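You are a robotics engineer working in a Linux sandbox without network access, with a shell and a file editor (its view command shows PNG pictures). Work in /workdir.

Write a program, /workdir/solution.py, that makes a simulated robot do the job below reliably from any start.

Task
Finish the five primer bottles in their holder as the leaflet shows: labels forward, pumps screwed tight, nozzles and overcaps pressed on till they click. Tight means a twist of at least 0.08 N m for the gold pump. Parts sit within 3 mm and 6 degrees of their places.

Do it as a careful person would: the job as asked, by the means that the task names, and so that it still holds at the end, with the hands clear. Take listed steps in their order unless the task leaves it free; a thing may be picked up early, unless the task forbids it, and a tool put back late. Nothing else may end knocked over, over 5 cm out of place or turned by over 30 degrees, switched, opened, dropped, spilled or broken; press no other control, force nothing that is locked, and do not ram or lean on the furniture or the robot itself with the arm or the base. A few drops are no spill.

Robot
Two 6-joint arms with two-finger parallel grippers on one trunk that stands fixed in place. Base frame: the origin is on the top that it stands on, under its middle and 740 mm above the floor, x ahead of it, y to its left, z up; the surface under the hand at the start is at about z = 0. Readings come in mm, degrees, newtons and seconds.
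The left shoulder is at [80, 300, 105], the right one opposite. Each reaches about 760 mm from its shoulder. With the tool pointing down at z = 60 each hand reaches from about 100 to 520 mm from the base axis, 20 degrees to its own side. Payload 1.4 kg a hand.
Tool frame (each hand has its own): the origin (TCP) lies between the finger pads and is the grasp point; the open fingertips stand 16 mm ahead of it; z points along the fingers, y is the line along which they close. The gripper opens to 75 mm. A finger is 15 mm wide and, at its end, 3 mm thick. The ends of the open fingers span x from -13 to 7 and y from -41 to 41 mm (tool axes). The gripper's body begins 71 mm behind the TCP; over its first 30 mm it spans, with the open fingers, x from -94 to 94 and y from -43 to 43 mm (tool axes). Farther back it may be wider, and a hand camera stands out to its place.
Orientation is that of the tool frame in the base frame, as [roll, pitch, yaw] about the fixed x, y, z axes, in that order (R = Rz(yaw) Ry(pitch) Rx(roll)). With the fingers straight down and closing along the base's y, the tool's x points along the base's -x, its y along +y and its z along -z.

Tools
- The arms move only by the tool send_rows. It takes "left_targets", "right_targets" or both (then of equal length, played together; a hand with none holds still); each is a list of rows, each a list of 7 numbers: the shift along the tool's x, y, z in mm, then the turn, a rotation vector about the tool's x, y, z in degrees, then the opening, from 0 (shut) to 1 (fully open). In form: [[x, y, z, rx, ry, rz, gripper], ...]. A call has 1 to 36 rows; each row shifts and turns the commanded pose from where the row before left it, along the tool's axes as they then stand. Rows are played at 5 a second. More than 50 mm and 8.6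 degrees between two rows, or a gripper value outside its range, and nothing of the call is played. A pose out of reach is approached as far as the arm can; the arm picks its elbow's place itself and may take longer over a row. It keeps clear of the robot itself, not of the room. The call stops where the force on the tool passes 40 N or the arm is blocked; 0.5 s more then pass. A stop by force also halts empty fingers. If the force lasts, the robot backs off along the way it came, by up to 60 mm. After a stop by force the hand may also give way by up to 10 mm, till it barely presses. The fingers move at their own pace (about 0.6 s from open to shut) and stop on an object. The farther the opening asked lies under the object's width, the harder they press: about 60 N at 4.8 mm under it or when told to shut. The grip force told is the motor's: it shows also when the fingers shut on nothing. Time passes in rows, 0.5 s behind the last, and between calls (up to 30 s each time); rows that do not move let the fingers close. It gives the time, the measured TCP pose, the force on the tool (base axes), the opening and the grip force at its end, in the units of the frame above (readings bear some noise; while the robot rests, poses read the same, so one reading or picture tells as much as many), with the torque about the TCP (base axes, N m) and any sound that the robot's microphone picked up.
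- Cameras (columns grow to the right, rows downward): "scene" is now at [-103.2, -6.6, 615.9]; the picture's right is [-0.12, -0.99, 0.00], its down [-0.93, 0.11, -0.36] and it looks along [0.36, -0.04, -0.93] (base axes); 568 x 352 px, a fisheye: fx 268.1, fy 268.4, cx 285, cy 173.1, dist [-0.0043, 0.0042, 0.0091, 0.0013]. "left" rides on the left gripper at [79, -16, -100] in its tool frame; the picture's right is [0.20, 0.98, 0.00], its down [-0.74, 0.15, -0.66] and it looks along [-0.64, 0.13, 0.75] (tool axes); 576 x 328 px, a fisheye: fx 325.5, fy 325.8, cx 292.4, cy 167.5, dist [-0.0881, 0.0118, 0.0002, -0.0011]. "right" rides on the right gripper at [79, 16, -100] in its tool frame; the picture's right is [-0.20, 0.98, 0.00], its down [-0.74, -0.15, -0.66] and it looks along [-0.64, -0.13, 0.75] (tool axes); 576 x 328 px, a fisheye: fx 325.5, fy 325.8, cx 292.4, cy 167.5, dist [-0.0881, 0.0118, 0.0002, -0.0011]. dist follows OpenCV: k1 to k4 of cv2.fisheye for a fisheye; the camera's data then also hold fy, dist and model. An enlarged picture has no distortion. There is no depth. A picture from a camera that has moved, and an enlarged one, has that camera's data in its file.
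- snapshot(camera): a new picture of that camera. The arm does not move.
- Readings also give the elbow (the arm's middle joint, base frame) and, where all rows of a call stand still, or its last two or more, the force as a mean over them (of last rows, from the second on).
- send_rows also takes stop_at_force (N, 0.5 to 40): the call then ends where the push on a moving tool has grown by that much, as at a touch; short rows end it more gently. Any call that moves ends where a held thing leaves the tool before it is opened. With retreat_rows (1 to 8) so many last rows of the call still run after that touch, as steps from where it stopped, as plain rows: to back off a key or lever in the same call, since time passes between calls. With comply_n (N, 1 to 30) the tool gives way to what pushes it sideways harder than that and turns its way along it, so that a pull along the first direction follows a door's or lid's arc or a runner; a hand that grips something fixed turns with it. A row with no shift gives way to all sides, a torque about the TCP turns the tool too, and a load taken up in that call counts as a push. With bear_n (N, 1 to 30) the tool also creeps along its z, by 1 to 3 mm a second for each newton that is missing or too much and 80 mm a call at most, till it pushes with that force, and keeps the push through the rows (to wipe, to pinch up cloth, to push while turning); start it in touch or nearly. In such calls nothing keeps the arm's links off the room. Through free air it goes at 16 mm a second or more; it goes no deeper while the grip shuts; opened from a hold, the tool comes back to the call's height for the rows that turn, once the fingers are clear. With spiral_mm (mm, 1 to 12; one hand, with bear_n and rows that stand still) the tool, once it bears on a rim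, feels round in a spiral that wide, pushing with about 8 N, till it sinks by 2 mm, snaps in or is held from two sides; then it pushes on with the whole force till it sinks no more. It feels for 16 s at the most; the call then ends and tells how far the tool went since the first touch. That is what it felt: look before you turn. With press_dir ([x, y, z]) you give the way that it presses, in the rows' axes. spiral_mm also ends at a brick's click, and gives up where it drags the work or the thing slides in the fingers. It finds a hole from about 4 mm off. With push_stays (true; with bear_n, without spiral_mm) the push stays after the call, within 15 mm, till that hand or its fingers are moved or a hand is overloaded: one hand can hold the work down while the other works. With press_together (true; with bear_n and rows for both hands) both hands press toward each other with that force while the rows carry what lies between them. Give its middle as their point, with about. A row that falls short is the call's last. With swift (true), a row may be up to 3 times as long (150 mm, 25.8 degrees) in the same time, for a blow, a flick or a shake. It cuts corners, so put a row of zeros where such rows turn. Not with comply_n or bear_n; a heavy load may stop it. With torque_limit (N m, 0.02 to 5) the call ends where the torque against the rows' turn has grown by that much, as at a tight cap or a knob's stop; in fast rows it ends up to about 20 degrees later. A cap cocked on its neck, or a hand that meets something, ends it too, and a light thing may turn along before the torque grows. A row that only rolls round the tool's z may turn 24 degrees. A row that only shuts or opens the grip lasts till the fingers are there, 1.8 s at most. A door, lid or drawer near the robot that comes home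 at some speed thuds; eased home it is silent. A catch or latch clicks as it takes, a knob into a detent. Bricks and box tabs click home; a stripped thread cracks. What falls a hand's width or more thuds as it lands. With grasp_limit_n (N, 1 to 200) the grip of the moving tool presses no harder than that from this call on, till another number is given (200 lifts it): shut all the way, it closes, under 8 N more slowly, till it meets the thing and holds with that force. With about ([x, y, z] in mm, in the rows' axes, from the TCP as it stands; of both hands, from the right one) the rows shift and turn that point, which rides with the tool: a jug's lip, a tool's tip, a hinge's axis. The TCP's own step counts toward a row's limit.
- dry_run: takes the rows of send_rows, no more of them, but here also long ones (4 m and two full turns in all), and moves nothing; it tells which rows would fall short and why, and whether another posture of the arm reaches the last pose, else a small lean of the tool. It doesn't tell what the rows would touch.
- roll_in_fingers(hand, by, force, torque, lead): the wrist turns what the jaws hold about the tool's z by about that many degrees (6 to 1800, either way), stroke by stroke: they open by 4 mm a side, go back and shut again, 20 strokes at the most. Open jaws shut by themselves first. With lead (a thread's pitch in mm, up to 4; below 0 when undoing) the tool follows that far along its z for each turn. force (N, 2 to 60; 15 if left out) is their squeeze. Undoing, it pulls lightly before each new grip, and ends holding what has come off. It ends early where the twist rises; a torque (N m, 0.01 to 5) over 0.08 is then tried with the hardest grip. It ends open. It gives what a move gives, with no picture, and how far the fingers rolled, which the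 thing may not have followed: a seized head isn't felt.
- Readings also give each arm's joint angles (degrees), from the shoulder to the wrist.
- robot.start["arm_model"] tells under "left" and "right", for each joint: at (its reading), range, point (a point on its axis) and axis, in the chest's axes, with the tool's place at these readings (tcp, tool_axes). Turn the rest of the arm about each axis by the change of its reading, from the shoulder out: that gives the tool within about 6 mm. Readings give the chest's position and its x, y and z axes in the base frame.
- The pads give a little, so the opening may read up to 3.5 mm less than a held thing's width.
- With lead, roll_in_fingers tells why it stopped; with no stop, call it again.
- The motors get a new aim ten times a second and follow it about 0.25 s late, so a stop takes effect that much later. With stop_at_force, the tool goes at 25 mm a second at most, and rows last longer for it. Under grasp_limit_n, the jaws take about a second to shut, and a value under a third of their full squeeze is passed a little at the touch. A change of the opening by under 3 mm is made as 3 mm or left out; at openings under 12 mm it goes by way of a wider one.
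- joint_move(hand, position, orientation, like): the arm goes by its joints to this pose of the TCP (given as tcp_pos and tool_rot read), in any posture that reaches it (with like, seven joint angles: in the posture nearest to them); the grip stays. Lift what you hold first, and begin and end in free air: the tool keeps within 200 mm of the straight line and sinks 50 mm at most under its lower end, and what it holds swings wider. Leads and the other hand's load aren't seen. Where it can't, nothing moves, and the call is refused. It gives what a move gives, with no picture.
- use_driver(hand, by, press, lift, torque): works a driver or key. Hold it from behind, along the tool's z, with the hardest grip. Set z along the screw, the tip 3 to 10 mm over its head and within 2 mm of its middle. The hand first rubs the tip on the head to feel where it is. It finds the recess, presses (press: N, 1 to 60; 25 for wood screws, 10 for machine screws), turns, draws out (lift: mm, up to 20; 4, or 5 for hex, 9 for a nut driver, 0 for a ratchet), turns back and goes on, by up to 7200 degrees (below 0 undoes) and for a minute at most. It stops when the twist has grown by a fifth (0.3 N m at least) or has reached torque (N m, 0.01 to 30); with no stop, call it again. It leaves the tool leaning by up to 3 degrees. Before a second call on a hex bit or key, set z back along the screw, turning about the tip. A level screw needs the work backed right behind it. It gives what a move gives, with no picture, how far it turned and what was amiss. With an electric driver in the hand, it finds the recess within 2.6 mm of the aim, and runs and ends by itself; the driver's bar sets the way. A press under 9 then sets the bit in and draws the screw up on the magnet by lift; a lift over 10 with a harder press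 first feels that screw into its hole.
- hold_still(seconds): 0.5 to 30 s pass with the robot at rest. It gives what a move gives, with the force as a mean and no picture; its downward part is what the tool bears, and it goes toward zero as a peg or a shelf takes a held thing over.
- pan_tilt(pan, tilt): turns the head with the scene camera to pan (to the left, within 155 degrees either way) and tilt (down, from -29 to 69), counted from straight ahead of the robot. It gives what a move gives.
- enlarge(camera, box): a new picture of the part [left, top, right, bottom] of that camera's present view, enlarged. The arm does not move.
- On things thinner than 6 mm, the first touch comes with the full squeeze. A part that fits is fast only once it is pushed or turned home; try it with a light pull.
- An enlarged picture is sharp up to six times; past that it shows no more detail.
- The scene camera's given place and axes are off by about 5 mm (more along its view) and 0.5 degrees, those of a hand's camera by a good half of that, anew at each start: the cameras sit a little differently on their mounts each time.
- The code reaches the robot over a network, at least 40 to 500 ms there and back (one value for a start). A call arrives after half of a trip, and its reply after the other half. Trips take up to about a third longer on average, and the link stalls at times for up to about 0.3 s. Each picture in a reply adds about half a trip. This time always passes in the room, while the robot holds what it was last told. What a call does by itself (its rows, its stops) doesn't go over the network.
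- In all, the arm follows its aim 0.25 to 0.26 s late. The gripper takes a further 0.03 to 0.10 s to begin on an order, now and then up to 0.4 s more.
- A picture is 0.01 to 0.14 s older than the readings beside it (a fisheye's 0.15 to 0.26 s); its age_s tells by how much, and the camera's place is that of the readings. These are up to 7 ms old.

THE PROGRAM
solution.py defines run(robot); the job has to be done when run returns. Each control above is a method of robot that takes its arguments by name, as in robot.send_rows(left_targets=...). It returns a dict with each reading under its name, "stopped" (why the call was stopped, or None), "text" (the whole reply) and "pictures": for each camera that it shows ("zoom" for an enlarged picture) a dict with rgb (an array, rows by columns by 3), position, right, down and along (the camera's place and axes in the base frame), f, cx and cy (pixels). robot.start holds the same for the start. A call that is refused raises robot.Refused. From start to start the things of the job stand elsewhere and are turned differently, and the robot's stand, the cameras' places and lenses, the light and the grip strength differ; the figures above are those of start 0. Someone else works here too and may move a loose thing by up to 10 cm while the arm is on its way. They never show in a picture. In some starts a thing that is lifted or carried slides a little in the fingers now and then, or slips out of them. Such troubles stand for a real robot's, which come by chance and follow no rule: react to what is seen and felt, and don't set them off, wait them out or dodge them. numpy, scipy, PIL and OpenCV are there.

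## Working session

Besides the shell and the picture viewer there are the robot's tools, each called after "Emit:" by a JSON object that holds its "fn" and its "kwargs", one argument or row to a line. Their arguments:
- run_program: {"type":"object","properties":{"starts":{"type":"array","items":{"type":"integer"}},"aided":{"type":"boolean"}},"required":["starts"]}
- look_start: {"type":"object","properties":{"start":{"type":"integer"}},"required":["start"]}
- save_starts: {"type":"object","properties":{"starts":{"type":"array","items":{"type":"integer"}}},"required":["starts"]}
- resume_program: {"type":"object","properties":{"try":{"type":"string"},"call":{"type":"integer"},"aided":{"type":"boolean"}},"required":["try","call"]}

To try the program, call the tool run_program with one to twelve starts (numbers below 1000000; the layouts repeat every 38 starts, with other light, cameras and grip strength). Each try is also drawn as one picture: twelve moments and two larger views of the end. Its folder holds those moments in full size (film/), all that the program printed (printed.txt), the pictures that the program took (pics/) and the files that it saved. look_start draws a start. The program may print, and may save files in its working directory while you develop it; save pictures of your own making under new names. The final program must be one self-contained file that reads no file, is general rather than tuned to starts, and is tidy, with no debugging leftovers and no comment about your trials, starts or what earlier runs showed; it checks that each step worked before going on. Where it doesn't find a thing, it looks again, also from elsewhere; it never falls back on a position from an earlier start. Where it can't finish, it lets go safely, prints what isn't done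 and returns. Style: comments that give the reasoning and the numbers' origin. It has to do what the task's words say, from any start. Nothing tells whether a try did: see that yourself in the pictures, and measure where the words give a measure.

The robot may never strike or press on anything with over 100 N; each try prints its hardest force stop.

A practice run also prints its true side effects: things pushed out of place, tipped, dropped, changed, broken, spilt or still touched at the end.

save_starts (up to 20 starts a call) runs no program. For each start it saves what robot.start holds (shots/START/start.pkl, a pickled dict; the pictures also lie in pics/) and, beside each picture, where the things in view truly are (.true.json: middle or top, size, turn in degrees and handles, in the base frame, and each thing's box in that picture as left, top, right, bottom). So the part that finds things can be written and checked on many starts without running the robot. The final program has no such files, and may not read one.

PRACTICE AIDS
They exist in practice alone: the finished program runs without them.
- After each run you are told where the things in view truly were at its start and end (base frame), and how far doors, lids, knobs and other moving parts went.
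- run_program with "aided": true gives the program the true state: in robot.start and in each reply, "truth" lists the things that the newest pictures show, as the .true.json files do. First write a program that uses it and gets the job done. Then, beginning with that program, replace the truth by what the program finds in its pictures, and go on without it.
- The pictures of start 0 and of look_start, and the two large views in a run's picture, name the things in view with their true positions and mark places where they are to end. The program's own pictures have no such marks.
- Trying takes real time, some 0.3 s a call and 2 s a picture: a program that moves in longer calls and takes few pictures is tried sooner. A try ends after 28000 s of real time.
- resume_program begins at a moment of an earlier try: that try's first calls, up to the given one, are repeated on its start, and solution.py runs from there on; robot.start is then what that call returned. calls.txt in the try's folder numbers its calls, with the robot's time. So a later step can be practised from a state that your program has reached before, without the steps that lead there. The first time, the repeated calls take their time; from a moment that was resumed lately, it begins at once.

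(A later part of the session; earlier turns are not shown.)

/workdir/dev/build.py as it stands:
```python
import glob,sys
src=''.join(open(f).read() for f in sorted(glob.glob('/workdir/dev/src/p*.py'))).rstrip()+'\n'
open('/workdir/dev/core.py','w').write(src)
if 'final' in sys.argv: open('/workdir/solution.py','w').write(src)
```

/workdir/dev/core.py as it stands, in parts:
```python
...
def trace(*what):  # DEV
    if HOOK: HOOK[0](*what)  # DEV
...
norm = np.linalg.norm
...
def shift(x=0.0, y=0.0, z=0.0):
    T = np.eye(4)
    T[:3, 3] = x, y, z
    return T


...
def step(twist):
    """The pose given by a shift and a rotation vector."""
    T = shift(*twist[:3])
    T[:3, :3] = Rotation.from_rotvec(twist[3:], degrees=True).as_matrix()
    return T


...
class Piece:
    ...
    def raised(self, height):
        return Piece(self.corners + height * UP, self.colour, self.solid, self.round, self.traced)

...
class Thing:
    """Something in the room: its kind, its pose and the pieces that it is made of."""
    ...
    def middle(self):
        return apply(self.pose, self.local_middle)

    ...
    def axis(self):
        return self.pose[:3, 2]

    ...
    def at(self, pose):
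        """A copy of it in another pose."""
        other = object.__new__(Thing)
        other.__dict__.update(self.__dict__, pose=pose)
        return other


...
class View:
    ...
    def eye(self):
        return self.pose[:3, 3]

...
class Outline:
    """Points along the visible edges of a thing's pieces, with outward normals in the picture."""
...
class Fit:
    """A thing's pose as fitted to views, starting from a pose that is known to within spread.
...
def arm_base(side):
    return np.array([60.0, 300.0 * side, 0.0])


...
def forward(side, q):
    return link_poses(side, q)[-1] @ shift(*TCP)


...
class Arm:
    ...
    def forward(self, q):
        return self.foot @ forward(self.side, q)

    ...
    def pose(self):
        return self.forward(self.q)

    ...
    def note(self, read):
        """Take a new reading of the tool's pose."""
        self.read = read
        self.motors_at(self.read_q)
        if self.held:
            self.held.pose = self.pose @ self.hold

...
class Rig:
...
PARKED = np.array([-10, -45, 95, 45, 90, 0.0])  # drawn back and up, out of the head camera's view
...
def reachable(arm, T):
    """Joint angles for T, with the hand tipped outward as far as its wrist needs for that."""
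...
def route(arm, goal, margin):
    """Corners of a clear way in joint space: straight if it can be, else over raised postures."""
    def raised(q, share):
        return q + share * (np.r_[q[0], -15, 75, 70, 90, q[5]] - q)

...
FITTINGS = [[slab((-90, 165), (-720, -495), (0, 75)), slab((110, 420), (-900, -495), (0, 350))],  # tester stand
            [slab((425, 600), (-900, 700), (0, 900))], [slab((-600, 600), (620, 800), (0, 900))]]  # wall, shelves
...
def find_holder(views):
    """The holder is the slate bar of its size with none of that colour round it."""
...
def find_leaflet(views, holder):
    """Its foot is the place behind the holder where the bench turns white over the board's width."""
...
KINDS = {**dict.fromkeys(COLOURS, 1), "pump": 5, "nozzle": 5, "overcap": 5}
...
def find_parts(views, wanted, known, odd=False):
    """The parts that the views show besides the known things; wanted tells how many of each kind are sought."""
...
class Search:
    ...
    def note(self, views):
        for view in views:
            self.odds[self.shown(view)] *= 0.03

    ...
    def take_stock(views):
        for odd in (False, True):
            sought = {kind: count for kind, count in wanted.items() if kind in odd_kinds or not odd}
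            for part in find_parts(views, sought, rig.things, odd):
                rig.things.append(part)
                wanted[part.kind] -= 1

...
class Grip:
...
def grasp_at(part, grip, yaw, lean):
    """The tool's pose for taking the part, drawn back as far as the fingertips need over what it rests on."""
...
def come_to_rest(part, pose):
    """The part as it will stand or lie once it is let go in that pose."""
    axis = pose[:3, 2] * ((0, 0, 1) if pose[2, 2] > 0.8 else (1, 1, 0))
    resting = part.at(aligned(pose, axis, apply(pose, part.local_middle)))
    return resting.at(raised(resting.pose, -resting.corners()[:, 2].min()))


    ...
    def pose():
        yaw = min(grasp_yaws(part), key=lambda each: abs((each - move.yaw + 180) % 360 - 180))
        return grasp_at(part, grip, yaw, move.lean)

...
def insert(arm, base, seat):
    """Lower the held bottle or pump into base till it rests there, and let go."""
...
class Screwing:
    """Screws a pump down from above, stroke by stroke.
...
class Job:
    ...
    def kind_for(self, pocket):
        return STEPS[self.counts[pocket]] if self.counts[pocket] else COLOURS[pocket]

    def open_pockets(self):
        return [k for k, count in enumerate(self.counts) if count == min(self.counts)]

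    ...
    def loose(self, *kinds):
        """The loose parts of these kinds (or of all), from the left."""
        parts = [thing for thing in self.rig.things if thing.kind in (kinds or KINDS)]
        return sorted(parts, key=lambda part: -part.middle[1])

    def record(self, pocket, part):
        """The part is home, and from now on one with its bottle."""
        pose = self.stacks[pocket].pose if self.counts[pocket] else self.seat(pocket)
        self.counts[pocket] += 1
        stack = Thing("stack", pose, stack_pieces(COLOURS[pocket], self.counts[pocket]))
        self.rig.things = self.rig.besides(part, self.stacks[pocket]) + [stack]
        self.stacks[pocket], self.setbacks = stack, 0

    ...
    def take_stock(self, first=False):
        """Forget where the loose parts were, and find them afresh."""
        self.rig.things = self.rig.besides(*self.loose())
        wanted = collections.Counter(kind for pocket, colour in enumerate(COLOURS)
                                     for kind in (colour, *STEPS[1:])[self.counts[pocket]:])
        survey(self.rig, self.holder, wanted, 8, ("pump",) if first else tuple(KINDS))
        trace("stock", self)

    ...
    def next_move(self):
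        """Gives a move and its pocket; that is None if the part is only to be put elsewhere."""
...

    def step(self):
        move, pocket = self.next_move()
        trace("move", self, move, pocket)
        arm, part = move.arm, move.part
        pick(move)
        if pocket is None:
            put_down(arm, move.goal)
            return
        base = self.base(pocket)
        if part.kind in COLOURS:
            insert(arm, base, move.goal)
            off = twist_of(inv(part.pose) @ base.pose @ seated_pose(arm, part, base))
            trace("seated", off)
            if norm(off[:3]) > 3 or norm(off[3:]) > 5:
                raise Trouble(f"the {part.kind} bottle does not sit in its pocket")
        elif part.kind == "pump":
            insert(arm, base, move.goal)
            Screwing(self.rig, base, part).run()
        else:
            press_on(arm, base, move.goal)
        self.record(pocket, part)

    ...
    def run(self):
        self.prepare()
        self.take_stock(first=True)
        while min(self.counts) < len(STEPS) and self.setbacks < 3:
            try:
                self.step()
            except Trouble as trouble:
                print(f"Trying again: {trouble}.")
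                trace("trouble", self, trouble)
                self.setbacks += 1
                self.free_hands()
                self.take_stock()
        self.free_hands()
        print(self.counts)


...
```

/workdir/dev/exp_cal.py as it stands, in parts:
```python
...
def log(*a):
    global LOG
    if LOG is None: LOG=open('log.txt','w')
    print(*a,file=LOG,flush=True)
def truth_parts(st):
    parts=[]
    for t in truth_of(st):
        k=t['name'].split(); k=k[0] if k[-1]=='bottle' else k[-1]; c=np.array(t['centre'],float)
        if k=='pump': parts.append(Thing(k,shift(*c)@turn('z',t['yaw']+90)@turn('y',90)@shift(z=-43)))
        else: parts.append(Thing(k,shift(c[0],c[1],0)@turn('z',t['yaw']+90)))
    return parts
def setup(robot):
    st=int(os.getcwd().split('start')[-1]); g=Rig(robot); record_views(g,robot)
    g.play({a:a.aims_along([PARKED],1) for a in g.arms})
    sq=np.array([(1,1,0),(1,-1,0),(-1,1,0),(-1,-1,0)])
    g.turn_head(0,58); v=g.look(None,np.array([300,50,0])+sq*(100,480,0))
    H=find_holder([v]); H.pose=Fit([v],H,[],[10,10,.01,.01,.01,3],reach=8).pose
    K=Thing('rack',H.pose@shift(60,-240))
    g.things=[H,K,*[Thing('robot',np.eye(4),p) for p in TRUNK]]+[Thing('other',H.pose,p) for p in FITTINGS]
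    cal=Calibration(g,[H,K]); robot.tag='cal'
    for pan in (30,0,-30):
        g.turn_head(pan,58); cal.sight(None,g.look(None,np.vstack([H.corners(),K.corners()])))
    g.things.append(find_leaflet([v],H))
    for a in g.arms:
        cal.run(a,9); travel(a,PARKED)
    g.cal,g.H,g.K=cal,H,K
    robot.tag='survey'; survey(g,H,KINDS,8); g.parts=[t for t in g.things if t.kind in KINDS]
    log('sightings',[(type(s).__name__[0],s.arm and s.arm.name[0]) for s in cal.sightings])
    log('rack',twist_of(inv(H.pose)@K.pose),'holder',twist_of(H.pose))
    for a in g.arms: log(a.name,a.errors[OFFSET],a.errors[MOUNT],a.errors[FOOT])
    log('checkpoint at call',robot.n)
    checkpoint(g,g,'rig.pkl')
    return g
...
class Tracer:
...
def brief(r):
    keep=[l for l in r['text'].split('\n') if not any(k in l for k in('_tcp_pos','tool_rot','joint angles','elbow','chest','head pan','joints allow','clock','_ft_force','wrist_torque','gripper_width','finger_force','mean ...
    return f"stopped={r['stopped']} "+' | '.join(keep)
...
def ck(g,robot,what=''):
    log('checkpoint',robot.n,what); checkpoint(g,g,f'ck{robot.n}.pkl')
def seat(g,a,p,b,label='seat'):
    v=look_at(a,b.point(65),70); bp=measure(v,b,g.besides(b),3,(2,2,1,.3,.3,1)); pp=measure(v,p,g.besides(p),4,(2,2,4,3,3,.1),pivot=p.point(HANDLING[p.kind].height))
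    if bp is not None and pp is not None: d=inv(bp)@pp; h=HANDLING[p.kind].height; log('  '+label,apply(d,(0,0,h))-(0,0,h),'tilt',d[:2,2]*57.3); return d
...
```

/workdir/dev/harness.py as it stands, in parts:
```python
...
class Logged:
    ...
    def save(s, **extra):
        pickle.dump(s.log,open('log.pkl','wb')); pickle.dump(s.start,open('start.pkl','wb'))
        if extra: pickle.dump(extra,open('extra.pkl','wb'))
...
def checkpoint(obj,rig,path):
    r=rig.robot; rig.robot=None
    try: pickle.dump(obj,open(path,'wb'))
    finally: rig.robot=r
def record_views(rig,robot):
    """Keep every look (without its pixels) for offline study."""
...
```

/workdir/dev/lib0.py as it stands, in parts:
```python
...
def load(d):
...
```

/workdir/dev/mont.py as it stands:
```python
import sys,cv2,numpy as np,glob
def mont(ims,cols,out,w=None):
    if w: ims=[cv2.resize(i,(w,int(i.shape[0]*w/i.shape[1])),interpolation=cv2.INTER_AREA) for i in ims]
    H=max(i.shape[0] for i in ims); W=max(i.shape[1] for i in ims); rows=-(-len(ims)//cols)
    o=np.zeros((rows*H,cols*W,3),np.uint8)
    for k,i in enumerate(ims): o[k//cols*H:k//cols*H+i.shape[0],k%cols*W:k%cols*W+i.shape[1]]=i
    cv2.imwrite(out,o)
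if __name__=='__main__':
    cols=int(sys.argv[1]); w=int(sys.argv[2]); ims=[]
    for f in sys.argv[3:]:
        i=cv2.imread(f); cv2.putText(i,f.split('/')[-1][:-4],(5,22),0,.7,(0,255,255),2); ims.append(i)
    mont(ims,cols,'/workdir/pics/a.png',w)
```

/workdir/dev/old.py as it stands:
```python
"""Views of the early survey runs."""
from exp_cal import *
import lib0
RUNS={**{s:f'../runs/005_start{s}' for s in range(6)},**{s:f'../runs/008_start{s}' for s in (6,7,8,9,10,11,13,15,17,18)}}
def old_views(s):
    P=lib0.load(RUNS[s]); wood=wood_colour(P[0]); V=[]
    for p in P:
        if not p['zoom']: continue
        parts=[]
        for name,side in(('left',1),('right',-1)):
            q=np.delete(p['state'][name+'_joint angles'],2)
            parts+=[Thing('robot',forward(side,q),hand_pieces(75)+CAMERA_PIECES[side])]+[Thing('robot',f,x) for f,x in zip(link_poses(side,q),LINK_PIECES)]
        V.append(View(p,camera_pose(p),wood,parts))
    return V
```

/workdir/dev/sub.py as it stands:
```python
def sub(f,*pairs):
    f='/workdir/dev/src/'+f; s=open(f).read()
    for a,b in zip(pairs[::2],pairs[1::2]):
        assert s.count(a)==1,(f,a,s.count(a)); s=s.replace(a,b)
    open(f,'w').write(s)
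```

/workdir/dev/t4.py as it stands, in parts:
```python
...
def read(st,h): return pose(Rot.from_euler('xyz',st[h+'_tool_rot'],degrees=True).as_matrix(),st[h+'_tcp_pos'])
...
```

```bash
cd /workdir/dev; cat > runner.py <<'EOF'
"""Development wrapper: logs, overlays and checkpoints around the real program."""
from exp_cal import *
import core
def f(p): return f'{p.kind}({p.middle[0]:.0f},{p.middle[1]:.0f},{p.middle[2]:.0f}|{np.degrees(np.arccos(np.clip(p.axis[2],-1,1))):.0f})'
class JobTracer(Tracer):
    def __call__(s,what,*a):
        n=s.robot.n+s.base; g=s.g; t=f"[{n} {g.readings['clock']:.0f}s {time.time()-s.t0:.0f}r]"
        if what=='move':
            m=a[1]; log('==',t,f(m.part),m.arm.name,round(m.yaw),m.lean,f'score {m.score:.1f} ->',a[2] if a[2] is not None else f(m.part.at(m.goal)),a[0].counts)
        elif what=='step': checkpoint(a[0],g,f'ck{n}.pkl'); log('checkpoint',n)
        elif what=='stock': log('stock',t,[f(p)+f'{getattr(p,"quality",0):.2f}' for p in a[0].loose()])
        elif what=='trouble': log('!!',t,a[1],'|',brief(s.robot.last)[:300]); log(''.join(traceback.format_tb(a[1].__traceback__)[1:]).replace('/workdir/dev/','').replace('\n   ','')[:900])
        elif what=='push': log(f'  [{n}] push aim {a[0]:.0f} left {a[1]:.1f} force {a[2]:.1f}','SNAP'*a[3])
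        else: Tracer.__call__(s,what,*a)
class Listening(Logged):
    def __getattr__(s,name):
        fn=Logged.__getattr__(s,name)
        def call(**k):
            r=fn(**k); b=brief(r) if name!='dry_run' else ''
            if (r['stopped'] and 'torque' not in r['stopped']) or ('heard' in b and 'snap' not in b): log(f'  [{s.n}] ~~',name,b[:300])
            return r
        return call
def go(robot,ck=None,prep=None):
    robot=Listening(robot); robot.views=[]
    try:
        if ck:
            job=pickle.load(open(ck,'rb')); g=job.rig; g.robot=robot; g.readings=robot.start
        else: job=Job(robot); g=job.rig
        record_views(g,robot); tr=JobTracer(g,robot); tr.t0=time.time(); tr.base=int(ck.split('ck')[-1][:-4]) if ck else 0
        if prep: prep(job)
        job.work() if ck else job.run()
    finally: robot.save(views=robot.views)
EOF
python - <<'EOF'
from sub import sub
sub('pa_job.py','''        self.take_stock(first=True)
        while''','''        self.take_stock(first=True)
        self.work()

    def work(self):
        while''','''    def step(self):
''','''    def step(self):
        trace("step", self)
''')
EOF
sed -i 's/HANDLING\[p.kind\].height/GRIPS[p.kind][0].height/g' exp_cal.py
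python build.py
cat > mklay.py <<'EOF'
from old import *
out={}
for s in RUNS:
    V=old_views(s); H=find_holder(V); v=max(V,key=lambda v:len(Outline(v,H,[]).pixels)); H.pose=Fit([v],H,[],[10,10,.01,.01,.01,3],reach=8).pose
    K=Thing('rack',H.pose@shift(60.5,-240.3)); K.pose=Fit(V,K,[],[5,5,.01,.01,.01,1],reach=8).pose
    known=[H,K,find_leaflet(V,H),Thing('pole',np.eye(4))]+[Thing('foot',shift(*arm_base(x))) for x in(1,-1)]+[Thing('other',H.pose,p) for p in FITTINGS]
    P=find_parts(V,KINDS,known); P+=find_parts(V,{'pump':5-sum(p.kind=='pump' for p in P)},known+P,odd=True)
    for t in truth_parts(s):
        if not any(p.kind==t.kind and norm(p.middle-t.middle)<25 for p in P): P.append(t)
    out[s]=([(t.kind,t.pose) for t in known[:3]],[(p.kind,p.pose) for p in P]); print(s,len(P),flush=True)
pickle.dump(out,open('layouts.pkl','wb'))
EOF
cat > plansim.py <<'EOF'
from runner import *
L=pickle.load(open('layouts.pkl','rb')); start=pickle.load(open('../shots/0/start.pkl','rb'))
class Fake:
    Refused=KeyError
    def __init__(s): s.start=start
def open_(move):
    a=move.arm; a.opening=move.grip.opening
    try: route(a,reachable(a,raised(grasp_at(move.part,move.grip,move.yaw,move.lean),60)),22.); return True
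    except Trouble: return False
core.way_is_open=open_
def make(s):
    job=Job(Fake()); g=job.rig
    for a in g.arms: a.note(forward(a.side,PARKED))
    fixed,parts=L[s]; g.things=[Thing(*x) for x in fixed+parts]; job.holder=H=g.things[0]
    g.things+=[Thing('pole',np.eye(4))]+[Thing('foot',shift(*arm_base(x))) for x in(1,-1)]+[Thing('other',H.pose,p) for p in FITTINGS]
    return job
def sim(job,s):
    t0=time.time(); out=[]; g=job.rig; n=0; low=[]
    while min(job.counts)<4 and n<32:
        n+=1
        if not any(job.loose(job.kind_for(k)) for k in job.open_pockets()):
            for k in job.open_pockets(): job.record(k,None)
            continue
        try: m,k=job.next_move()
        except Trouble as e:
            k=job.open_pockets()[0]; p=job.loose(job.kind_for(k))[0]; out.append('FAIL '+f(p)); job.record(k,p); continue
        if k is None: out.append(f'relay {f(m.part)}->{f(m.part.at(m.goal))} {m.arm.name[0]}{m.lean} w{m.grip.width:.0f}'); m.part.pose=come_to_rest(m.part,m.goal).pose
        else:
            if m.score<20: low.append(f'{f(m.part)}{m.score:.0f}')
            if m.part.kind=='pump':
                m.part.pose=m.goal
                try: sc=Screwing(g,job.stacks[k],m.part); out+=[f'span{sc.span}']*(sc.span<150)
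                except Trouble: out.append('NOSCREW')
            job.record(k,m.part)
    print(s,f'{time.time()-t0:.0f}s holder',job.holder.pose[:2,3],out,'low',low,flush=True)
if __name__=='__main__':
    for s in map(int,sys.argv[1:] or L): sim(make(s),s)
EOF
(export OMP_NUM_THREADS=1 OPENBLAS_NUM_THREADS=1; nohup sh -c "python mklay.py > o.txt 2>&1; python plansim.py > o1.txt 2>&1" >/dev/null 2>&1 &)
cat > ../solution.py <<'EOF'
import sys; sys.path.insert(0,'/workdir/dev')
from runner import *
def run(robot): go(robot)
EOF
```

```text
(no output)
```

Emit:
{"fn": "run_program", "kwargs": {
  "starts": [0,1,3,7]
}}

```text
start 0: the program ran to its end; ended at 1284 s after 760 calls; force stops 1, the hardest at 42 N; side effects: none; picture: runs/026_start0/film.png
truly, at the start (base frame, mm): green primer bottle middle [292.0, 362.0, 38.0], turned 12.0 degrees; yellow primer bottle middle [423.0, 209.0, 38.0], turned 169.0 degrees; orange primer bottle middle [285.0, 285.0, 38.0], turned 2.0 degrees; pink primer bottle middle [209.0, 177.0, 38.0], turned -145.0 degrees; purple primer bottle middle [417.0, -66.0, 38.0], turned 22.0 degrees; gold pump middle [429.0, -19.0, 13.0], turned 13.0 degrees; white nozzle middle [213.0, 310.0, 7.0], turned -11.0 degrees; round overcap middle [145.0, -9.0, 15.0], turned -153.0 degrees; gold pump middle [483.0, -159.0, 12.0], turned 132.0 degrees; round overcap middle [172.0, -327.0, 15.0], turned -60.0 degrees; gold pump middle [150.0, -191.0, 12.0], turned 175.0 degrees; round overcap middle [317.0, -298.0, 15.0], turned -124.0 degrees; gold pump middle [529.0, -294.0, 12.0], turned -41.0 degrees; round overcap middle [238.0, -41.0, 15.0], turned -56.0 degrees; gold pump middle [240.0, -294.0, 12.0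], turned -46.0 degrees; white nozzle middle [359.0, 227.0, 7.0], turned -113.0 degrees
truly, at the end (base frame, mm): green primer bottle middle [301.0, 120.0, 44.0], turned -89.0 degrees; yellow primer bottle middle [301.0, 60.0, 44.0], turned 92.0 degrees; orange primer bottle middle [300.0, -1.0, 44.0], turned -90.0 degrees; pink primer bottle middle [301.0, -60.0, 44.0], turned -91.0 degrees; purple primer bottle middle [301.0, -120.0, 44.0], turned 90.0 degrees; gold pump middle [301.0, 120.0, 60.0], turned 169.0 degrees; white nozzle middle [213.0, 310.0, 7.0], turned -11.0 degrees; round overcap middle [145.0, -9.0, 15.0], turned -153.0 degrees; gold pump middle [301.0, 60.0, 60.0], turned -180.0 degrees; white nozzle middle [231.0, 102.0, 7.0], turned -93.0 degrees; round overcap middle [172.0, -327.0, 15.0], turned -60.0 degrees; gold pump middle [150.0, -191.0, 12.0], turned 175.0 degrees; white nozzle middle [104.0, -122.0, 7.0], turned -68.0 degrees; round overcap middle [317.0, -298.0, 15.0], turned -124.0 degrees; gold pump middle [301.0, -120.0, 66.0], turned 153.0 degrees; white nozzle middle [155.0, 161.0, 7.0], turned 89.0 degrees
Trying again: the holder is not where it should be.
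Trying again: the right hand was stopped.
Trying again: the right arm does not follow.
Trying again: no pump can be taken.
Trying again: no pump can be taken.
[2, 2, 1, 1, 1]

start 1: the program ran to its end; ended at 979 s after 609 calls; force stops 0; side effects: none; picture: runs/026_start1/film.png
truly, at the start (base frame, mm): green primer bottle middle [385.0, 267.0, 38.0], turned 159.0 degrees; yellow primer bottle middle [457.0, 328.0, 38.0], turned -82.0 degrees; orange primer bottle middle [425.0, 185.0, 38.0], turned -35.0 degrees; pink primer bottle middle [93.0, 152.0, 38.0], turned 128.0 degrees; purple primer bottle middle [476.0, 42.0, 38.0], turned 66.0 degrees; gold pump middle [454.0, -131.0, 12.0], turned 80.0 degrees; round overcap middle [308.0, -248.0, 15.0], turned 113.0 degrees; gold pump middle [260.0, -140.0, 13.0], turned -40.0 degrees; round overcap middle [250.0, -298.0, 15.0], turned 162.0 degrees; gold pump middle [530.0, -260.0, 12.0], turned 83.0 degrees; white nozzle middle [280.0, 313.0, 7.0], turned -40.0 degrees; round overcap middle [426.0, -77.0, 15.0], turned 116.0 degrees; gold pump middle [386.0, 83.0, 12.0], turned -161.0 degrees; round overcap middle [421.0, -6.0, 15.0], turned -169.0 degrees; gold pump middle [168.0, -94.0, 12.0], turned -75.0 degrees; white nozzle middle [370.0, 173.0, 7.0], turned 48.0 degrees
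truly, at the end (base frame, mm): green primer bottle middle [301.0, 169.0, 44.0], turned 90.0 degrees; yellow primer bottle middle [301.0, 110.0, 44.0], turned -88.0 degrees; orange primer bottle middle [301.0, 50.0, 44.0], turned -90.0 degrees; pink primer bottle middle [300.0, -10.0, 44.0], turned -90.0 degrees; purple primer bottle middle [301.0, -70.0, 44.0], turned 91.0 degrees; gold pump middle [454.0, -131.0, 12.0], turned 80.0 degrees; white nozzle middle [214.0, 7.0, 7.0], turned 144.0 degrees; round overcap middle [308.0, -248.0, 15.0], turned 113.0 degrees; gold pump middle [260.0, -140.0, 13.0], turned -40.0 degrees; white nozzle middle [68.0, -62.0, 7.0], turned -91.0 degrees; round overcap middle [250.0, -298.0, 15.0], turned 162.0 degrees; gold pump middle [301.0, -70.0, 60.0], turned -179.0 degrees; white nozzle middle [280.0, 313.0, 7.0], turned -40.0 degrees; round overcap middle [426.0, -77.0, 15.0], turned 116.0 degrees; gold pump middle [301.0, 169.0, 60.0], turned 79.0 degrees; white nozzle middle [212.0, 131.0, 7.0], turned 156.0 degrees
Trying again: the purple is not where it should be.
Trying again: the holder is not where it should be.
Trying again: the pump is not where it should be.
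Trying again: no pump can be taken.
Trying again: no pump can be taken.
[2, 2, 1, 1, 1]

start 3: the program crashed; ended at 363 s after 225 calls; force stops 0; side effects: none; picture: runs/026_start3/film.png
truly, at the start (base frame, mm): green primer bottle middle [353.0, 171.0, 38.0], turned -96.0 degrees; yellow primer bottle middle [298.0, 418.0, 38.0], turned 23.0 degrees; orange primer bottle middle [253.0, 286.0, 38.0], turned 59.0 degrees; pink primer bottle middle [385.0, 474.0, 38.0], turned 74.0 degrees; purple primer bottle middle [287.0, 349.0, 38.0], turned 24.0 degrees; gold pump middle [111.0, -159.0, 12.0], turned -149.0 degrees; white nozzle middle [442.0, 332.0, 7.0], turned -26.0 degrees; round overcap middle [136.0, -220.0, 15.0], turned 128.0 degrees; gold pump middle [411.0, 98.0, 12.0], turned -89.0 degrees; round overcap middle [533.0, -178.0, 15.0], turned 44.0 degrees; gold pump middle [169.0, -47.0, 12.0], turned 115.0 degrees; round overcap middle [361.0, -350.0, 15.0], turned -160.0 degrees; gold pump middle [506.0, -72.0, 13.0], turned 82.0 degrees; round overcap middle [447.0, -26.0, 15.0], turned -116.0 degrees; gold pump middle [434.0, -267.0, 13.0], turned 48.0 degrees; white nozzle middle [404.0, 146.0, 7.0], turned -177.0 degrees
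truly, at the end (base frame, mm): green primer bottle middle [301.0, 221.0, 44.0], turned -90.0 degrees; yellow primer bottle middle [301.0, 160.0, 44.0], turned -92.0 degrees; orange primer bottle middle [301.0, 100.0, 44.0], turned 90.0 degrees; pink primer bottle middle [301.0, 40.0, 44.0], turned 90.0 degrees; purple primer bottle middle [301.0, -20.0, 44.0], turned -90.0 degrees; gold pump middle [111.0, -159.0, 12.0], turned -149.0 degrees; white nozzle middle [442.0, 332.0, 7.0], turned -26.0 degrees; round overcap middle [136.0, -220.0, 15.0], turned 128.0 degrees; gold pump middle [411.0, 98.0, 12.0], turned -89.0 degrees; round overcap middle [533.0, -178.0, 15.0], turned 44.0 degrees; gold pump middle [301.0, 160.0, 66.0], turned -173.0 degrees; round overcap middle [361.0, -350.0, 15.0], turned -160.0 degrees; gold pump middle [506.0, -72.0, 13.0], turned 82.0 degrees; white nozzle middle [185.0, 234.0, 7.0], turned -95.0 degrees; round overcap middle [447.0, -26.0, 15.0], turned -116.0 degrees; gold pump middle [434.0, -267.0, 13.0], turned 48.0 degrees
Trying again: no clear way for the left arm.
Traceback (most recent call last):
  File "/workdir/dev/core.py", line 2049, in work
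    self.step()
    ~~~~~~~~~^^
  File "/workdir/dev/core.py", line 2023, in step
    Screwing(self.rig, base, part).run()
    ~~~~~~~~~~~~~~~~~~~~~~~~~~~~~~~~~~^^
  File "/workdir/dev/core.py", line 1850, in run
    travel(arm, reachable(arm, raised(self.pose(self.first), 45)), margin=15.0)
    ~~~~~~^^^^^^^^^^^^^^^^^^^^^^^^^^^^^^^^^^^^^^^^^^^^^^^^^^^^^^^^^^^^^^^^^^^^^
  File "/workdir/dev/core.py", line 940, in travel
    if follow(arm, route(arm, goal, margin), rest=1)["stopped"]:
                   ~~~~~^^^^^^^^^^^^^^^^^^^
  File "/workdir/dev/core.py", line 915, in route
    raise Trouble(f"no clear way for the {arm.name} arm")
core.Trouble: no clear way for the left arm

During handling of the above exception, another exception occurred:

Traceback (most recent call last):
  File "solution.py", line 3, in run
    def run(robot): go(robot)
                    ~~^^^^^^^
  File "/workdir/dev/runner.py", line 31, in go
    job.work() if ck else job.run()
                          ~~~~~~~^^
  File "/workdir/dev/core.py", line 2044, in run
    self.work()
    ~~~~~~~~~^^
  File "/workdir/dev/core.py", line 2054, in work
    self.free_hands()
    ~~~~~~~~~~~~~~~^^
  File "/workdir/dev/core.py", line 2039, in free_hands
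    park(arm)
    ~~~~^^^^^
  File "/workdir/dev/core.py", line 996, in park
    travel(arm, PARKED)
    ~~~~~~^^^^^^^^^^^^^
  File "/workdir/dev/core.py", line 940, in travel
    if follow(arm, route(arm, goal, margin), rest=1)["stopped"]:
                   ~~~~~^^^^^^^^^^^^^^^^^^^
  File "/workdir/dev/core.py", line 915, in route
    raise Trouble(f"no clear way for the {arm.name} arm")
core.Trouble: no clear way for the left arm

start 7: the program ran to its end; ended at 443 s after 311 calls; force stops 0; side effects: none; picture: runs/026_start7/film.png
truly, at the start (base frame, mm): green primer bottle middle [347.0, 123.0, 38.0], turned -89.0 degrees; yellow primer bottle middle [432.0, -91.0, 38.0], turned -117.0 degrees; orange primer bottle middle [144.0, 83.0, 38.0], turned -33.0 degrees; pink primer bottle middle [273.0, 233.0, 38.0], turned -41.0 degrees; purple primer bottle middle [429.0, 61.0, 38.0], turned -149.0 degrees; gold pump middle [398.0, -410.0, 12.0], turned 17.0 degrees; round overcap middle [218.0, -170.0, 15.0], turned 94.0 degrees; gold pump middle [191.0, -394.0, 12.0], turned -26.0 degrees; round overcap middle [283.0, -372.0, 15.0], turned -150.0 degrees; gold pump middle [498.0, -406.0, 12.0], turned 7.0 degrees; white nozzle middle [380.0, 73.0, 7.0], turned -94.0 degrees; round overcap middle [375.0, -86.0, 15.0], turned -97.0 degrees; gold pump middle [130.0, -136.0, 12.0], turned 104.0 degrees; white nozzle middle [313.0, -163.0, 7.0], turned 106.0 degrees; round overcap middle [512.0, -234.0, 15.0], turned 106.0 degrees; gold pump middle [303.0, -115.0, 12.0], turned -179.0 degrees
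truly, at the end (base frame, mm): green primer bottle middle [251.0, 120.0, 44.0], turned -90.0 degrees; yellow primer bottle middle [251.0, 60.0, 44.0], turned 90.0 degrees; orange primer bottle middle [251.0, 0.0, 44.0], turned 91.0 degrees; pink primer bottle middle [151.0, 57.0, 38.0], turned -80.0 degrees; purple primer bottle middle [429.0, 61.0, 38.0], turned -149.0 degrees; gold pump middle [398.0, -410.0, 12.0], turned 17.0 degrees; white nozzle middle [36.0, -102.0, 7.0], turned 141.0 degrees; round overcap middle [218.0, -170.0, 15.0], turned 94.0 degrees; gold pump middle [191.0, -394.0, 12.0], turned -26.0 degrees; round overcap middle [283.0, -372.0, 15.0], turned -150.0 degrees; gold pump middle [498.0, -406.0, 12.0], turned 7.0 degrees; white nozzle middle [380.0, 73.0, 7.0], turned -94.0 degrees; round overcap middle [375.0, -86.0, 15.0], turned -97.0 degrees; gold pump middle [130.0, -136.0, 12.0], turned 104.0 degrees; white nozzle middle [313.0, -163.0, 7.0], turned 106.0 degrees; round overcap middle [512.0, -234.0, 15.0], turned 106.0 degrees
Trying again: the yellow is not where it should be.
Trying again: the holder is not where it should be.
Trying again: the right hand was stopped.
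Trying again: the holder is not where it should be.
Trying again: the holder is not where it should be.
[1, 1, 1, 0, 0]
```

```bash
cd /workdir; cat dev/o.txt | tr '\n' ';'; cat dev/o1.txt | cut -c1-600; cat > dev/lg.py <<'EOF'
import sys,re
# short view of a run's log: moves, troubles with the lines before them, odd measurements
for d in sys.argv[1:]:
    L=open(f'/workdir/runs/{d}/log.txt').read().split('\n'); print('#####',d); keep=set()
    for i,l in enumerate(L):
        if l.startswith('!!'): keep|=set(range(i-3,i+1))
        if l.startswith('==') or '~~' in l: keep.add(i)
    for i in sorted(keep):
        if not L[i].startswith('checkpoint'): print(L[i][:210])
EOF
python dev/lg.py 026_start0 026_start7
```

```text
0 20;1 20;2 18;3 20;4 20;5 20;6 19;7 20;8 20;9 20;10 20;11 20;13 19;15 19;17 18;18 20;0 7s holder [299.1  -5. ] ['relay pump(147,-195,12|90)->pump(165,60,12|90) l35 w25'] low ['pump(237,-299,12|90)12']
1 6s holder [292.4  37.9] ['FAIL pump(455,-142,12|90)', 'FAIL pump(262,-151,12|90)'] low []
2 8s holder [289.6 -56.5] ['relay pump(165,-97,12|90)->pump(180,60,12|90) r0 w25', 'FAIL pump(291,-226,12|90)', 'FAIL pump(153,-294,12|90)'] low []
3 13s holder [298.8  91.4] ['relay pump(415,90,12|90)->pump(165,-120,12|90) l8 w25', 'relay pump(175,-54,12|90)->pump(150,-90,12|90) l0 w25', 'relay pump(117,-164,12|90)->pump(165,105,12|90) l23 w25'] low []
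4 10s holder [299.5 199.8] ['relay pump(483,-205,12|90)->pump(225,-135,12|90) r8 w25', 'FAIL pump(263,42,12|90)'] low []
5 8s holder [292.7  -5. ] ['relay pump(451,-109,12|90)->pump(165,-165,12|90) r8 w25', 'relay pump(553,-335,13|90)->pump(165,-165,12|90) r-8 w25', 'FAIL pump(286,-193,12|90)'] low []
6 6s holder [252.3  46.9] ['FAIL pump(247,5,33|129)', 'FAIL pump(489,-193,12|90)'] low []
7 11s holder [258.2   8.4] ['relay pump(410,-410,12|90)->pump(360,165,12|90) r35 w25', 'FAIL pump(310,-107,12|90)'] low []
8 9s holder [297.1  58.7] ['relay pump(409,115,12|90)->pump(195,-60,12|90) l0 w25', 'relay pump(529,-336,12|90)->pump(195,0,12|90) r23 w25', 'relay pump(552,-287,12|90)->pump(195,-60,12|90) r29 w25', 'FAIL pump(345,-17,12|90)'] low []
9 10s holder [309.2  50. ] ['relay orange(180,243,38|0)->orange(210,150,38|0) l-16 w34', 'relay pump(220,-139,12|90)->pump(150,-120,12|90) l8 w25', 'relay pump(221,-347,12|90)->pump(150,-120,12|90) r8 w25', 'FAIL pump(264,-15,12|90)'] low []
10 7s holder [293.    9.2] ['relay pump(449,-348,12|90)->pump(150,-105,12|90) r0 w25', 'FAIL pump(188,-364,12|90)'] low []
11 5s holder [287.1 199.3] ['FAIL pink(154,283,38|0)', 'FAIL pump(335,-1,12|90)', 'FAIL pump(573,-20,12|90)', 'FAIL overcap(628,-13,15|0)'] low []
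13 9s holder [299.3   3.6] ['relay yellow(257,162,38|0)->yellow(405,195,38|0) l0 w34', 'relay pump(408,-444,13|90)->pump(165,-75,12|90) r0 w25'] low []
15 5s holder [ 288.9 -191.6] ['FAIL pump(180,-237,12|90)', 'FAIL pump(192,-326,12|90)', 'FAIL pump(157,-376,12|90)', 'FAIL pump(243,-381,12|90)'] low []
17 11s holder [293.6 300.3] ['relay pump(474,-59,12|90)->pump(270,-30,12|90) r16 w25', 'FAIL pump(203,94,12|90)', 'FAIL pump(384,1,12|90)'] low []
18 13s holder [ 289.9 -101.6] ['relay purple(474,141,38|0)->purple(390,60,38|0) l-8 w34', 'relay pump(224,-159,13|90)->pump(390,60,12|90) l16 w25', 'relay pump(432,-450,13|90)->pump(390,0,12|90) r0 w25', 'relay pump(300,-511,12|90)->pump(240,150,12|90) r-16 w25', 'FAIL pump(246,-377,12|90)'] low []
##### 026_start0
== [86 176s 166r] green(294,360,38|0) left 102 0 score 31.8 -> 0 [0, 0, 0, 0, 0]
== [112 216s 210r] yellow(424,206,38|0) left 79 0 score 31.8 -> 1 [1, 0, 0, 0, 0]
== [137 253s 249r] orange(287,283,38|0) left 92 0 score 31.4 -> 2 [1, 1, 0, 0, 0]
== [162 292s 287r] pink(211,175,38|0) left 216 8 score 31.3 -> 3 [1, 1, 1, 0, 0]
  [173] measure holder score 0.93 seen 0.19 moved [-0.1  0.9  0.4 -0.  -0.  -0.1]
  [181] inserted -0.0002486644973984653
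  [185] measure holder score 0.89 seen 0.06 moved [-2.2  1.3  0.4 -0.1  0.  -0.1]
!! [185 330s 325r] the holder is not where it should be | stopped=None 1.63 times; it has an f, cx and cy of its own
  File "core.py", line 2017, in step off = twist_of(inv(part.pose) @ base.pose @ seated_pose(arm, part, base))                                             ~~~~~~~~~~~^^^^^^^^^^^^^^^^^
== [211 373s 378r] pink(305,-63,38|0) right 359 -8 score 27.6 -> pink(165,-90,38|0) [1, 1, 1, 0, 0]
== [228 404s 403r] pink(166,-89,38|0) right 150 23 score 30.4 -> 3 [1, 1, 1, 0, 0]
== [253 441s 436r] purple(418,-69,38|0) right 291 0 score 31.8 -> 4 [1, 1, 1, 1, 0]
== [282 486s 476r] pump(429,-23,12|90) right 315 23 score 25.9 -> 0 [1, 1, 1, 1, 1]
  [291] hold pump score 0.83 seen 0.50 moved [ 0.7  0.1  0.9  0.   0.6 -0. ]
  [294] hold pump score 0.86 seen 0.50 moved [-0.1 -0.1  0.3  0.  -0.2 -0. ]
  [294] measure stack score 0.99 seen 0.37 moved [ 0.6 -0.3  1.   0.   0.3  0.1]
!! [305 526s 510r] the right hand was stopped | stopped=out of reach right hand out of reach, approached as far as the arm can: row 8 (row 8: the arm would meet the other arm; short by 4.0 mm and 0.0 degrees)
  File "core.py", line 2022, in step insert(arm, base, move.goal) ~~~~~~^^^^^^^^^^^^^^^^^^^^^^
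  File "core.py", line 1754, in insert glide(arm, raised(T, -6), stride=4, steady=True)  # the arm is soft: 6 mm too far is about 4 N ~~~~~^^^^^^^^^^^^^^^^^^^^^^^^^^^^^^^^^^^^^^^^^^^
== [354 632s 595r] pump(211,30,12|90) right 60 35 score 29.6 -> 0 [1, 1, 1, 1, 1]
== [418 776s 701r] pump(483,-162,13|90) right 41 16 score 20.0 -> 1 [2, 1, 1, 1, 1]
== [488 927s 821r] pump(527,-297,12|90) right 49 29 score 30.1 -> 4 [2, 2, 1, 1, 1]
  [511] inserted -1.2037092440587998
  [516] measure stack score 0.96 seen 0.21 moved [ 1.6 -1.1  0.7 -0.  -0.1  0.4]
  [520] ~~ send_rows stopped=stopped in row 2 (right hand): the force on the tool passed its limit at 42 N (the readings are from after the stop); the commanded pose is now the measured one stops so far: 1, the
!! [520 982s 869r] the right arm does not follow | stopped=stopped in row 2 (right hand): the force on the tool passed its limit at 42 N (the readings are from after the stop); the commanded pose is now the mea
  File "core.py", line 2023, in step Screwing(self.rig, base, part).run() ~~~~~~~~~~~~~~~~~~~~~~~~~~~~~~~~~~^^
  File "core.py", line 1861, in run settle(arm, self.pose(self.first), 0.9) ~~~~~~^^^^^^^^^^^^^^^^^^^^^^^^^^^^^^^^^

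stock [562 1074s 936r] ['nozzle(214,308,7|0)0.98', 'nozzle(360,224,7|0)1.00', 'nozzle(156,159,7|0)1.00', 'nozzle(231,101,7|0)1.00', 'overcap(146,-11,15|0)0.87', 'overcap(239,-43,15|0)0.73', 'nozzle(104,-123,7|0
!! [625 1081s 963r] no pump can be taken | stopped=None left hand would fall short: row 19 (row 19: the arm would meet the robot's body; short by 23.0 mm and 0.0 degrees; no clear posture reaches the last pose 
  File "core.py", line 2007, in step move, pocket = self.next_move()                ~~~~~~~~~~~~~~^^

stock [658 1168s 1017r] ['nozzle(214,307,7|0)0.98', 'nozzle(360,224,7|0)1.00', 'nozzle(156,159,7|0)1.00', 'nozzle(232,100,7|0)1.00', 'overcap(145,-11,15|0)0.87', 'overcap(239,-43,15|0)0.76', 'nozzle(104,-123,7|
!! [721 1176s 1043r] no pump can be taken | stopped=None left hand would fall short: row 19 (row 19: the arm would meet the robot's body; short by 18.0 mm and 0.0 degrees; no clear posture reaches the last pose
  File "core.py", line 2007, in step move, pocket = self.next_move()                ~~~~~~~~~~~~~~^^
##### 026_start7
== [77 140s 150r] green(346,122,38|0) left 271 0 score 31.5 -> 0 [0, 0, 0, 0, 0]
== [99 175s 179r] yellow(430,-90,38|0) left 333 29 score 30.1 -> 1 [1, 0, 0, 0, 0]
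  [101] measure yellow score 0.25 seen 0.38 moved [-14.6  12.1   0.    0.2  -0.1   3.3]
!! [101 179s 182r] the yellow is not where it should be | stopped=None 1.74 times; it has an f, cx and cy of its own
  File "core.py", line 2010, in step pick(move) ~~~~^^^^^^
  File "core.py", line 1671, in pick grasp(move) ~~~~~^^^^^^
  File "core.py", line 1654, in grasp inspect(arm, part, 12.0) ~~~~~~~^^^^^^^^^^^^^^^^^
  File "core.py", line 1606, in inspect part.pose = measure(view, part, arm.rig.besides(part), reach, (reach, reach, *rest, 8), twists)             ~~~~~~~^^^^^^^^^^^^^^^^^^^^^^^^^^^^^^^^^^^^^^^^^^^^^^^^^^^^^^^
== [122 197s 214r] yellow(431,-90,38|0) right 423 8 score 31.3 -> 1 [1, 0, 0, 0, 0]
  [131] hold yellow score 0.77 seen 0.57 moved [-0.4 -0.   0.   0.1 -0.3 -0.1]
  [134] hold yellow score 0.77 seen 0.55 moved [ 0.9  0.1 -0.9  0.  -0.4 -0.2]
  [134] measure holder score 0.79 seen 0.06 moved [-1.3  0.2 -0.6 -0.   0.   1.5]
!! [134 219s 232r] the holder is not where it should be | stopped=None 1.34 times; it has an f, cx and cy of its own
  File "core.py", line 2016, in step insert(arm, base, move.goal) ~~~~~~^^^^^^^^^^^^^^^^^^^^^^
== [160 247s 274r] yellow(360,-1,38|0) right 91 8 score 31.3 -> 1 [1, 0, 0, 0, 0]
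== [178 278s 302r] orange(143,84,38|0) right 327 0 score 31.8 -> 2 [1, 1, 0, 0, 0]
== [201 308s 332r] pink(273,233,38|0) right 49 35 score 29.7 -> 3 [1, 1, 1, 0, 0]
  [203] measure pink score 0.96 seen 0.55 moved [ 0.4  0.9  0.8 -0.  -0.3 -0.3]
  [205] measure pink score 0.84 seen 0.75 moved [ 0.1  0.5  0.6 -0.1  0.2 -0.5]
  [206] ~~ send_rows stopped=stopped in row 2 (right hand): the force on the tool changed by as much as was asked; the commanded pose now lies on the row's line, as far along as the tool got stopped in row 2 (r
!! [206 316s 339r] the right hand was stopped | stopped=stopped in row 2 (right hand): the force on the tool changed by as much as was asked; the commanded pose now lies on the row's line, as far along as the t
  File "core.py", line 2010, in step pick(move) ~~~~^^^^^^
  File "core.py", line 1671, in pick grasp(move) ~~~~~^^^^^^
  File "core.py", line 1659, in grasp glide(arm, pose(), stride=5, stop_at_force=14) ~~~~~^^^^^^^^^^^^^^^^^^^^^^^^^^^^^^^^^^^^^^^^^
== [228 336s 369r] pink(273,233,38|0) left 319 23 score 30.4 -> 3 [1, 1, 1, 0, 0]
  [239] hold pink score 0.81 seen 0.58 moved [-0.9 -0.  -0.1 -0.2 -0.6 -0.8]
  [242] hold pink score 0.85 seen 0.56 moved [ 0.7 -0.  -0.8 -0.5 -0.5 -0.5]
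  [242] measure holder score 0.00 seen 0.00 moved [ 0. -0.  0.  0.  0.  0.]
!! [242 360s 387r] the holder is not where it should be | stopped=None 1.24 times; it has an f, cx and cy of its own
  File "core.py", line 2016, in step insert(arm, base, move.goal) ~~~~~~^^^^^^^^^^^^^^^^^^^^^^
== [269 388s 423r] pink(360,-0,38|0) left 301 29 score 28.6 -> 3 [1, 1, 1, 0, 0]
  [282] hold pink score 0.73 seen 0.61 moved [-1.6 -0.1 -0.4 -0.  -1.6 -0.4]
  [285] hold pink score 0.79 seen 0.52 moved [ 0.4 -0.1  0.7 -0.1  3.5 -0.1]
  [285] measure holder score 0.00 seen 0.00 moved [ 0.  0. -0.  0.  0.  0.]
!! [285 414s 442r] the holder is not where it should be | stopped=None 1.22 times; it has an f, cx and cy of its own
  File "core.py", line 2016, in step insert(arm, base, move.goal) ~~~~~~^^^^^^^^^^^^^^^^^^^^^^
```

```bash
cd /workdir/dev; R=../runs/026_start; python mont.py 4 400 ${R}0/dbg/0185* ${R}7/dbg/0101* ${R}7/dbg/0134* ${R}7/dbg/0205* ${R}7/dbg/0242* ${R}0/dbg/0516*; python lg.py 026_start1 026_start3 | grep -v File; sed -n '/^== \[488/,/^!!/p' ${R}0/log.txt | cut -c1-200
```

```text
##### 026_start1
== [76 113s 127r] green(387,263,38|0) left 68 0 score 31.8 -> 0 [0, 0, 0, 0, 0]
== [103 151s 159r] yellow(459,323,38|0) left 7 8 score 31.3 -> 1 [1, 0, 0, 0, 0]
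== [126 179s 189r] orange(426,180,38|0) left 325 8 score 31.3 -> 2 [1, 1, 0, 0, 0]
== [147 203s 221r] pink(94,150,38|0) left 218 8 score 31.0 -> 3 [1, 1, 1, 0, 0]
== [171 235s 257r] purple(477,37,38|0) left 335 23 score 30.4 -> 4 [1, 1, 1, 1, 0]
  [173] measure purple score 0.89 seen 0.65 moved [ 0.6  0.5 -1.2 -0.3 -0.   0.5]
  [175] measure purple score 0.52 seen 0.71 moved [4.4 2.1 1.2 0.2 0.  2.3]
!! [175 239s 262r] the purple is not where it should be | stopped=None 1.73 times; it has an f, cx and cy of its own
== [196 255s 288r] purple(479,37,38|0) right 421 29 score 30.1 -> 4 [1, 1, 1, 1, 0]
  [209] measure holder score 0.73 seen 0.28 moved [ 0.6  0.7 -0.6 -0.1  0.  -0.2]
  [213] inserted 0.8688610947226962
  [217] measure holder score 0.53 seen 0.19 moved [ 1.   3.   0.8 -0.1 -0.  -0.1]
!! [217 285s 314r] the holder is not where it should be | stopped=None 1.51 times; it has an f, cx and cy of its own
== [238 301s 341r] purple(306,-74,38|0) right 0 0 score 27.8 -> purple(165,60,38|0) [1, 1, 1, 1, 0]
== [259 335s 370r] purple(164,60,38|0) right 120 0 score 31.8 -> 4 [1, 1, 1, 1, 0]
== [283 366s 401r] pump(387,79,12|90) left 289 23 score 30.3 -> 0 [1, 1, 1, 1, 1]
== [342 484s 503r] pump(168,-97,12|90) left 195 16 score 20.8 -> 1 [2, 1, 1, 1, 1]
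== [403 609s 603r] pump(528,-265,12|90) right 353 16 score 20.8 -> 4 [2, 2, 1, 1, 1]
  [484] stroke 7.422645792413505 stopped in row 3 (right hand): the torque grew by the amount asked; the commanded pose is now the measured one
  [488] measure stack score 0.72 seen 0.33 moved [ 1.3 -1.7  1.2 -0.  -0.2  0.8]
  [488] measure pump score 0.53 seen 0.47 moved [ 0.   0.3 -0.4 -1.4 -0.1  0.3]
!! [488 762s 725r] the pump is not where it should be | stopped=None 1.79 times; it has an f, cx and cy of its own

stock [527 832s 779r] ['nozzle(282,310,7|0)0.98', 'nozzle(371,168,7|0)0.75', 'nozzle(213,128,7|0)1.00', 'nozzle(214,4,7|0)1.00', 'overcap(420,-11,15|0)0.87', 'nozzle(67,-63,7|0)1.00', 'overcap(425,-82,15|0)0.86
!! [527 832s 779r] no pump can be taken | stopped=None 1.88 times; it has an f, cx and cy of its own

stock [566 901s 839r] ['nozzle(282,310,7|0)0.98', 'nozzle(371,168,7|0)0.73', 'nozzle(213,127,7|0)1.00', 'nozzle(214,4,7|0)1.00', 'overcap(421,-11,15|0)0.89', 'nozzle(67,-63,7|0)1.00', 'overcap(425,-82,15|0)0.86
!! [566 901s 839r] no pump can be taken | stopped=None 1.88 times; it has an f, cx and cy of its own
##### 026_start3
== [76 128s 133r] green(350,172,38|0) left -6 0 score 31.4 -> 0 [0, 0, 0, 0, 0]
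== [96 162s 160r] yellow(295,419,38|0) left 112 0 score 31.8 -> 1 [1, 0, 0, 0, 0]
== [122 202s 199r] orange(250,287,38|0) left 239 0 score 31.8 -> 2 [1, 1, 0, 0, 0]
== [148 242s 241r] pink(382,475,38|0) left 345 8 score 31.3 -> 3 [1, 1, 1, 0, 0]
== [174 280s 282r] purple(284,349,38|0) left 114 8 score 31.3 -> 4 [1, 1, 1, 1, 0]
== [196 315s 318r] pump(165,-46,12|90) left 204 16 score 15.8 -> 1 [1, 1, 1, 1, 1]
  [213] hold pump score 0.78 seen 0.52 moved [ 0.1 -0.  -0.1 -0.  -0.1  0.1]
  [213] measure stack score 0.93 seen 0.36 moved [ 0.7 -0.5  0.9 -0.   0.2 -0.4]
  [219] inserted 1.9445854370172384
!! [222 357s 361r] no clear way for the left arm | stopped=None 
== [488 927s 821r] pump(527,-297,12|90) right 49 29 score 30.1 -> 4 [2, 2, 1, 1, 1]
  [490] measure pump score 0.90 seen 0.60 moved [ 1.  -1.3 -0.7  0.  -0.   0.1]
  [492] measure pump score 0.88 seen 0.56 moved [-0.1  0.2 -0.7 -0.1  0.1 -0. ]
  [500] gripped width 23.8 force 28.9
  [502] hold pump score 0.75 seen 0.47 moved [-0.6  0.  -0.1  0.1  0.9  1.3]
  [505] hold pump score 0.84 seen 0.47 moved [-0.  -0.   0.1 -0.   0.  -0. ]
  [505] measure stack score 1.00 seen 0.25 moved [ 2.  -0.1  0.6  0.2  0.4 -0.3]
  [511] inserted -1.2037092440587998
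  [516] measure stack score 0.96 seen 0.21 moved [ 1.6 -1.1  0.7 -0.  -0.1  0.4]
  [520] ~~ send_rows stopped=stopped in row 2 (right hand): the force on the tool passed its limit at 42 N (the readings are from after the stop); the commanded pose is now the measured one stops so f
!! [520 982s 869r] the right arm does not follow | stopped=stopped in row 2 (right hand): the force on the tool passed its limit at 42 N (the readings are from after the stop); the commanded pose is n
```

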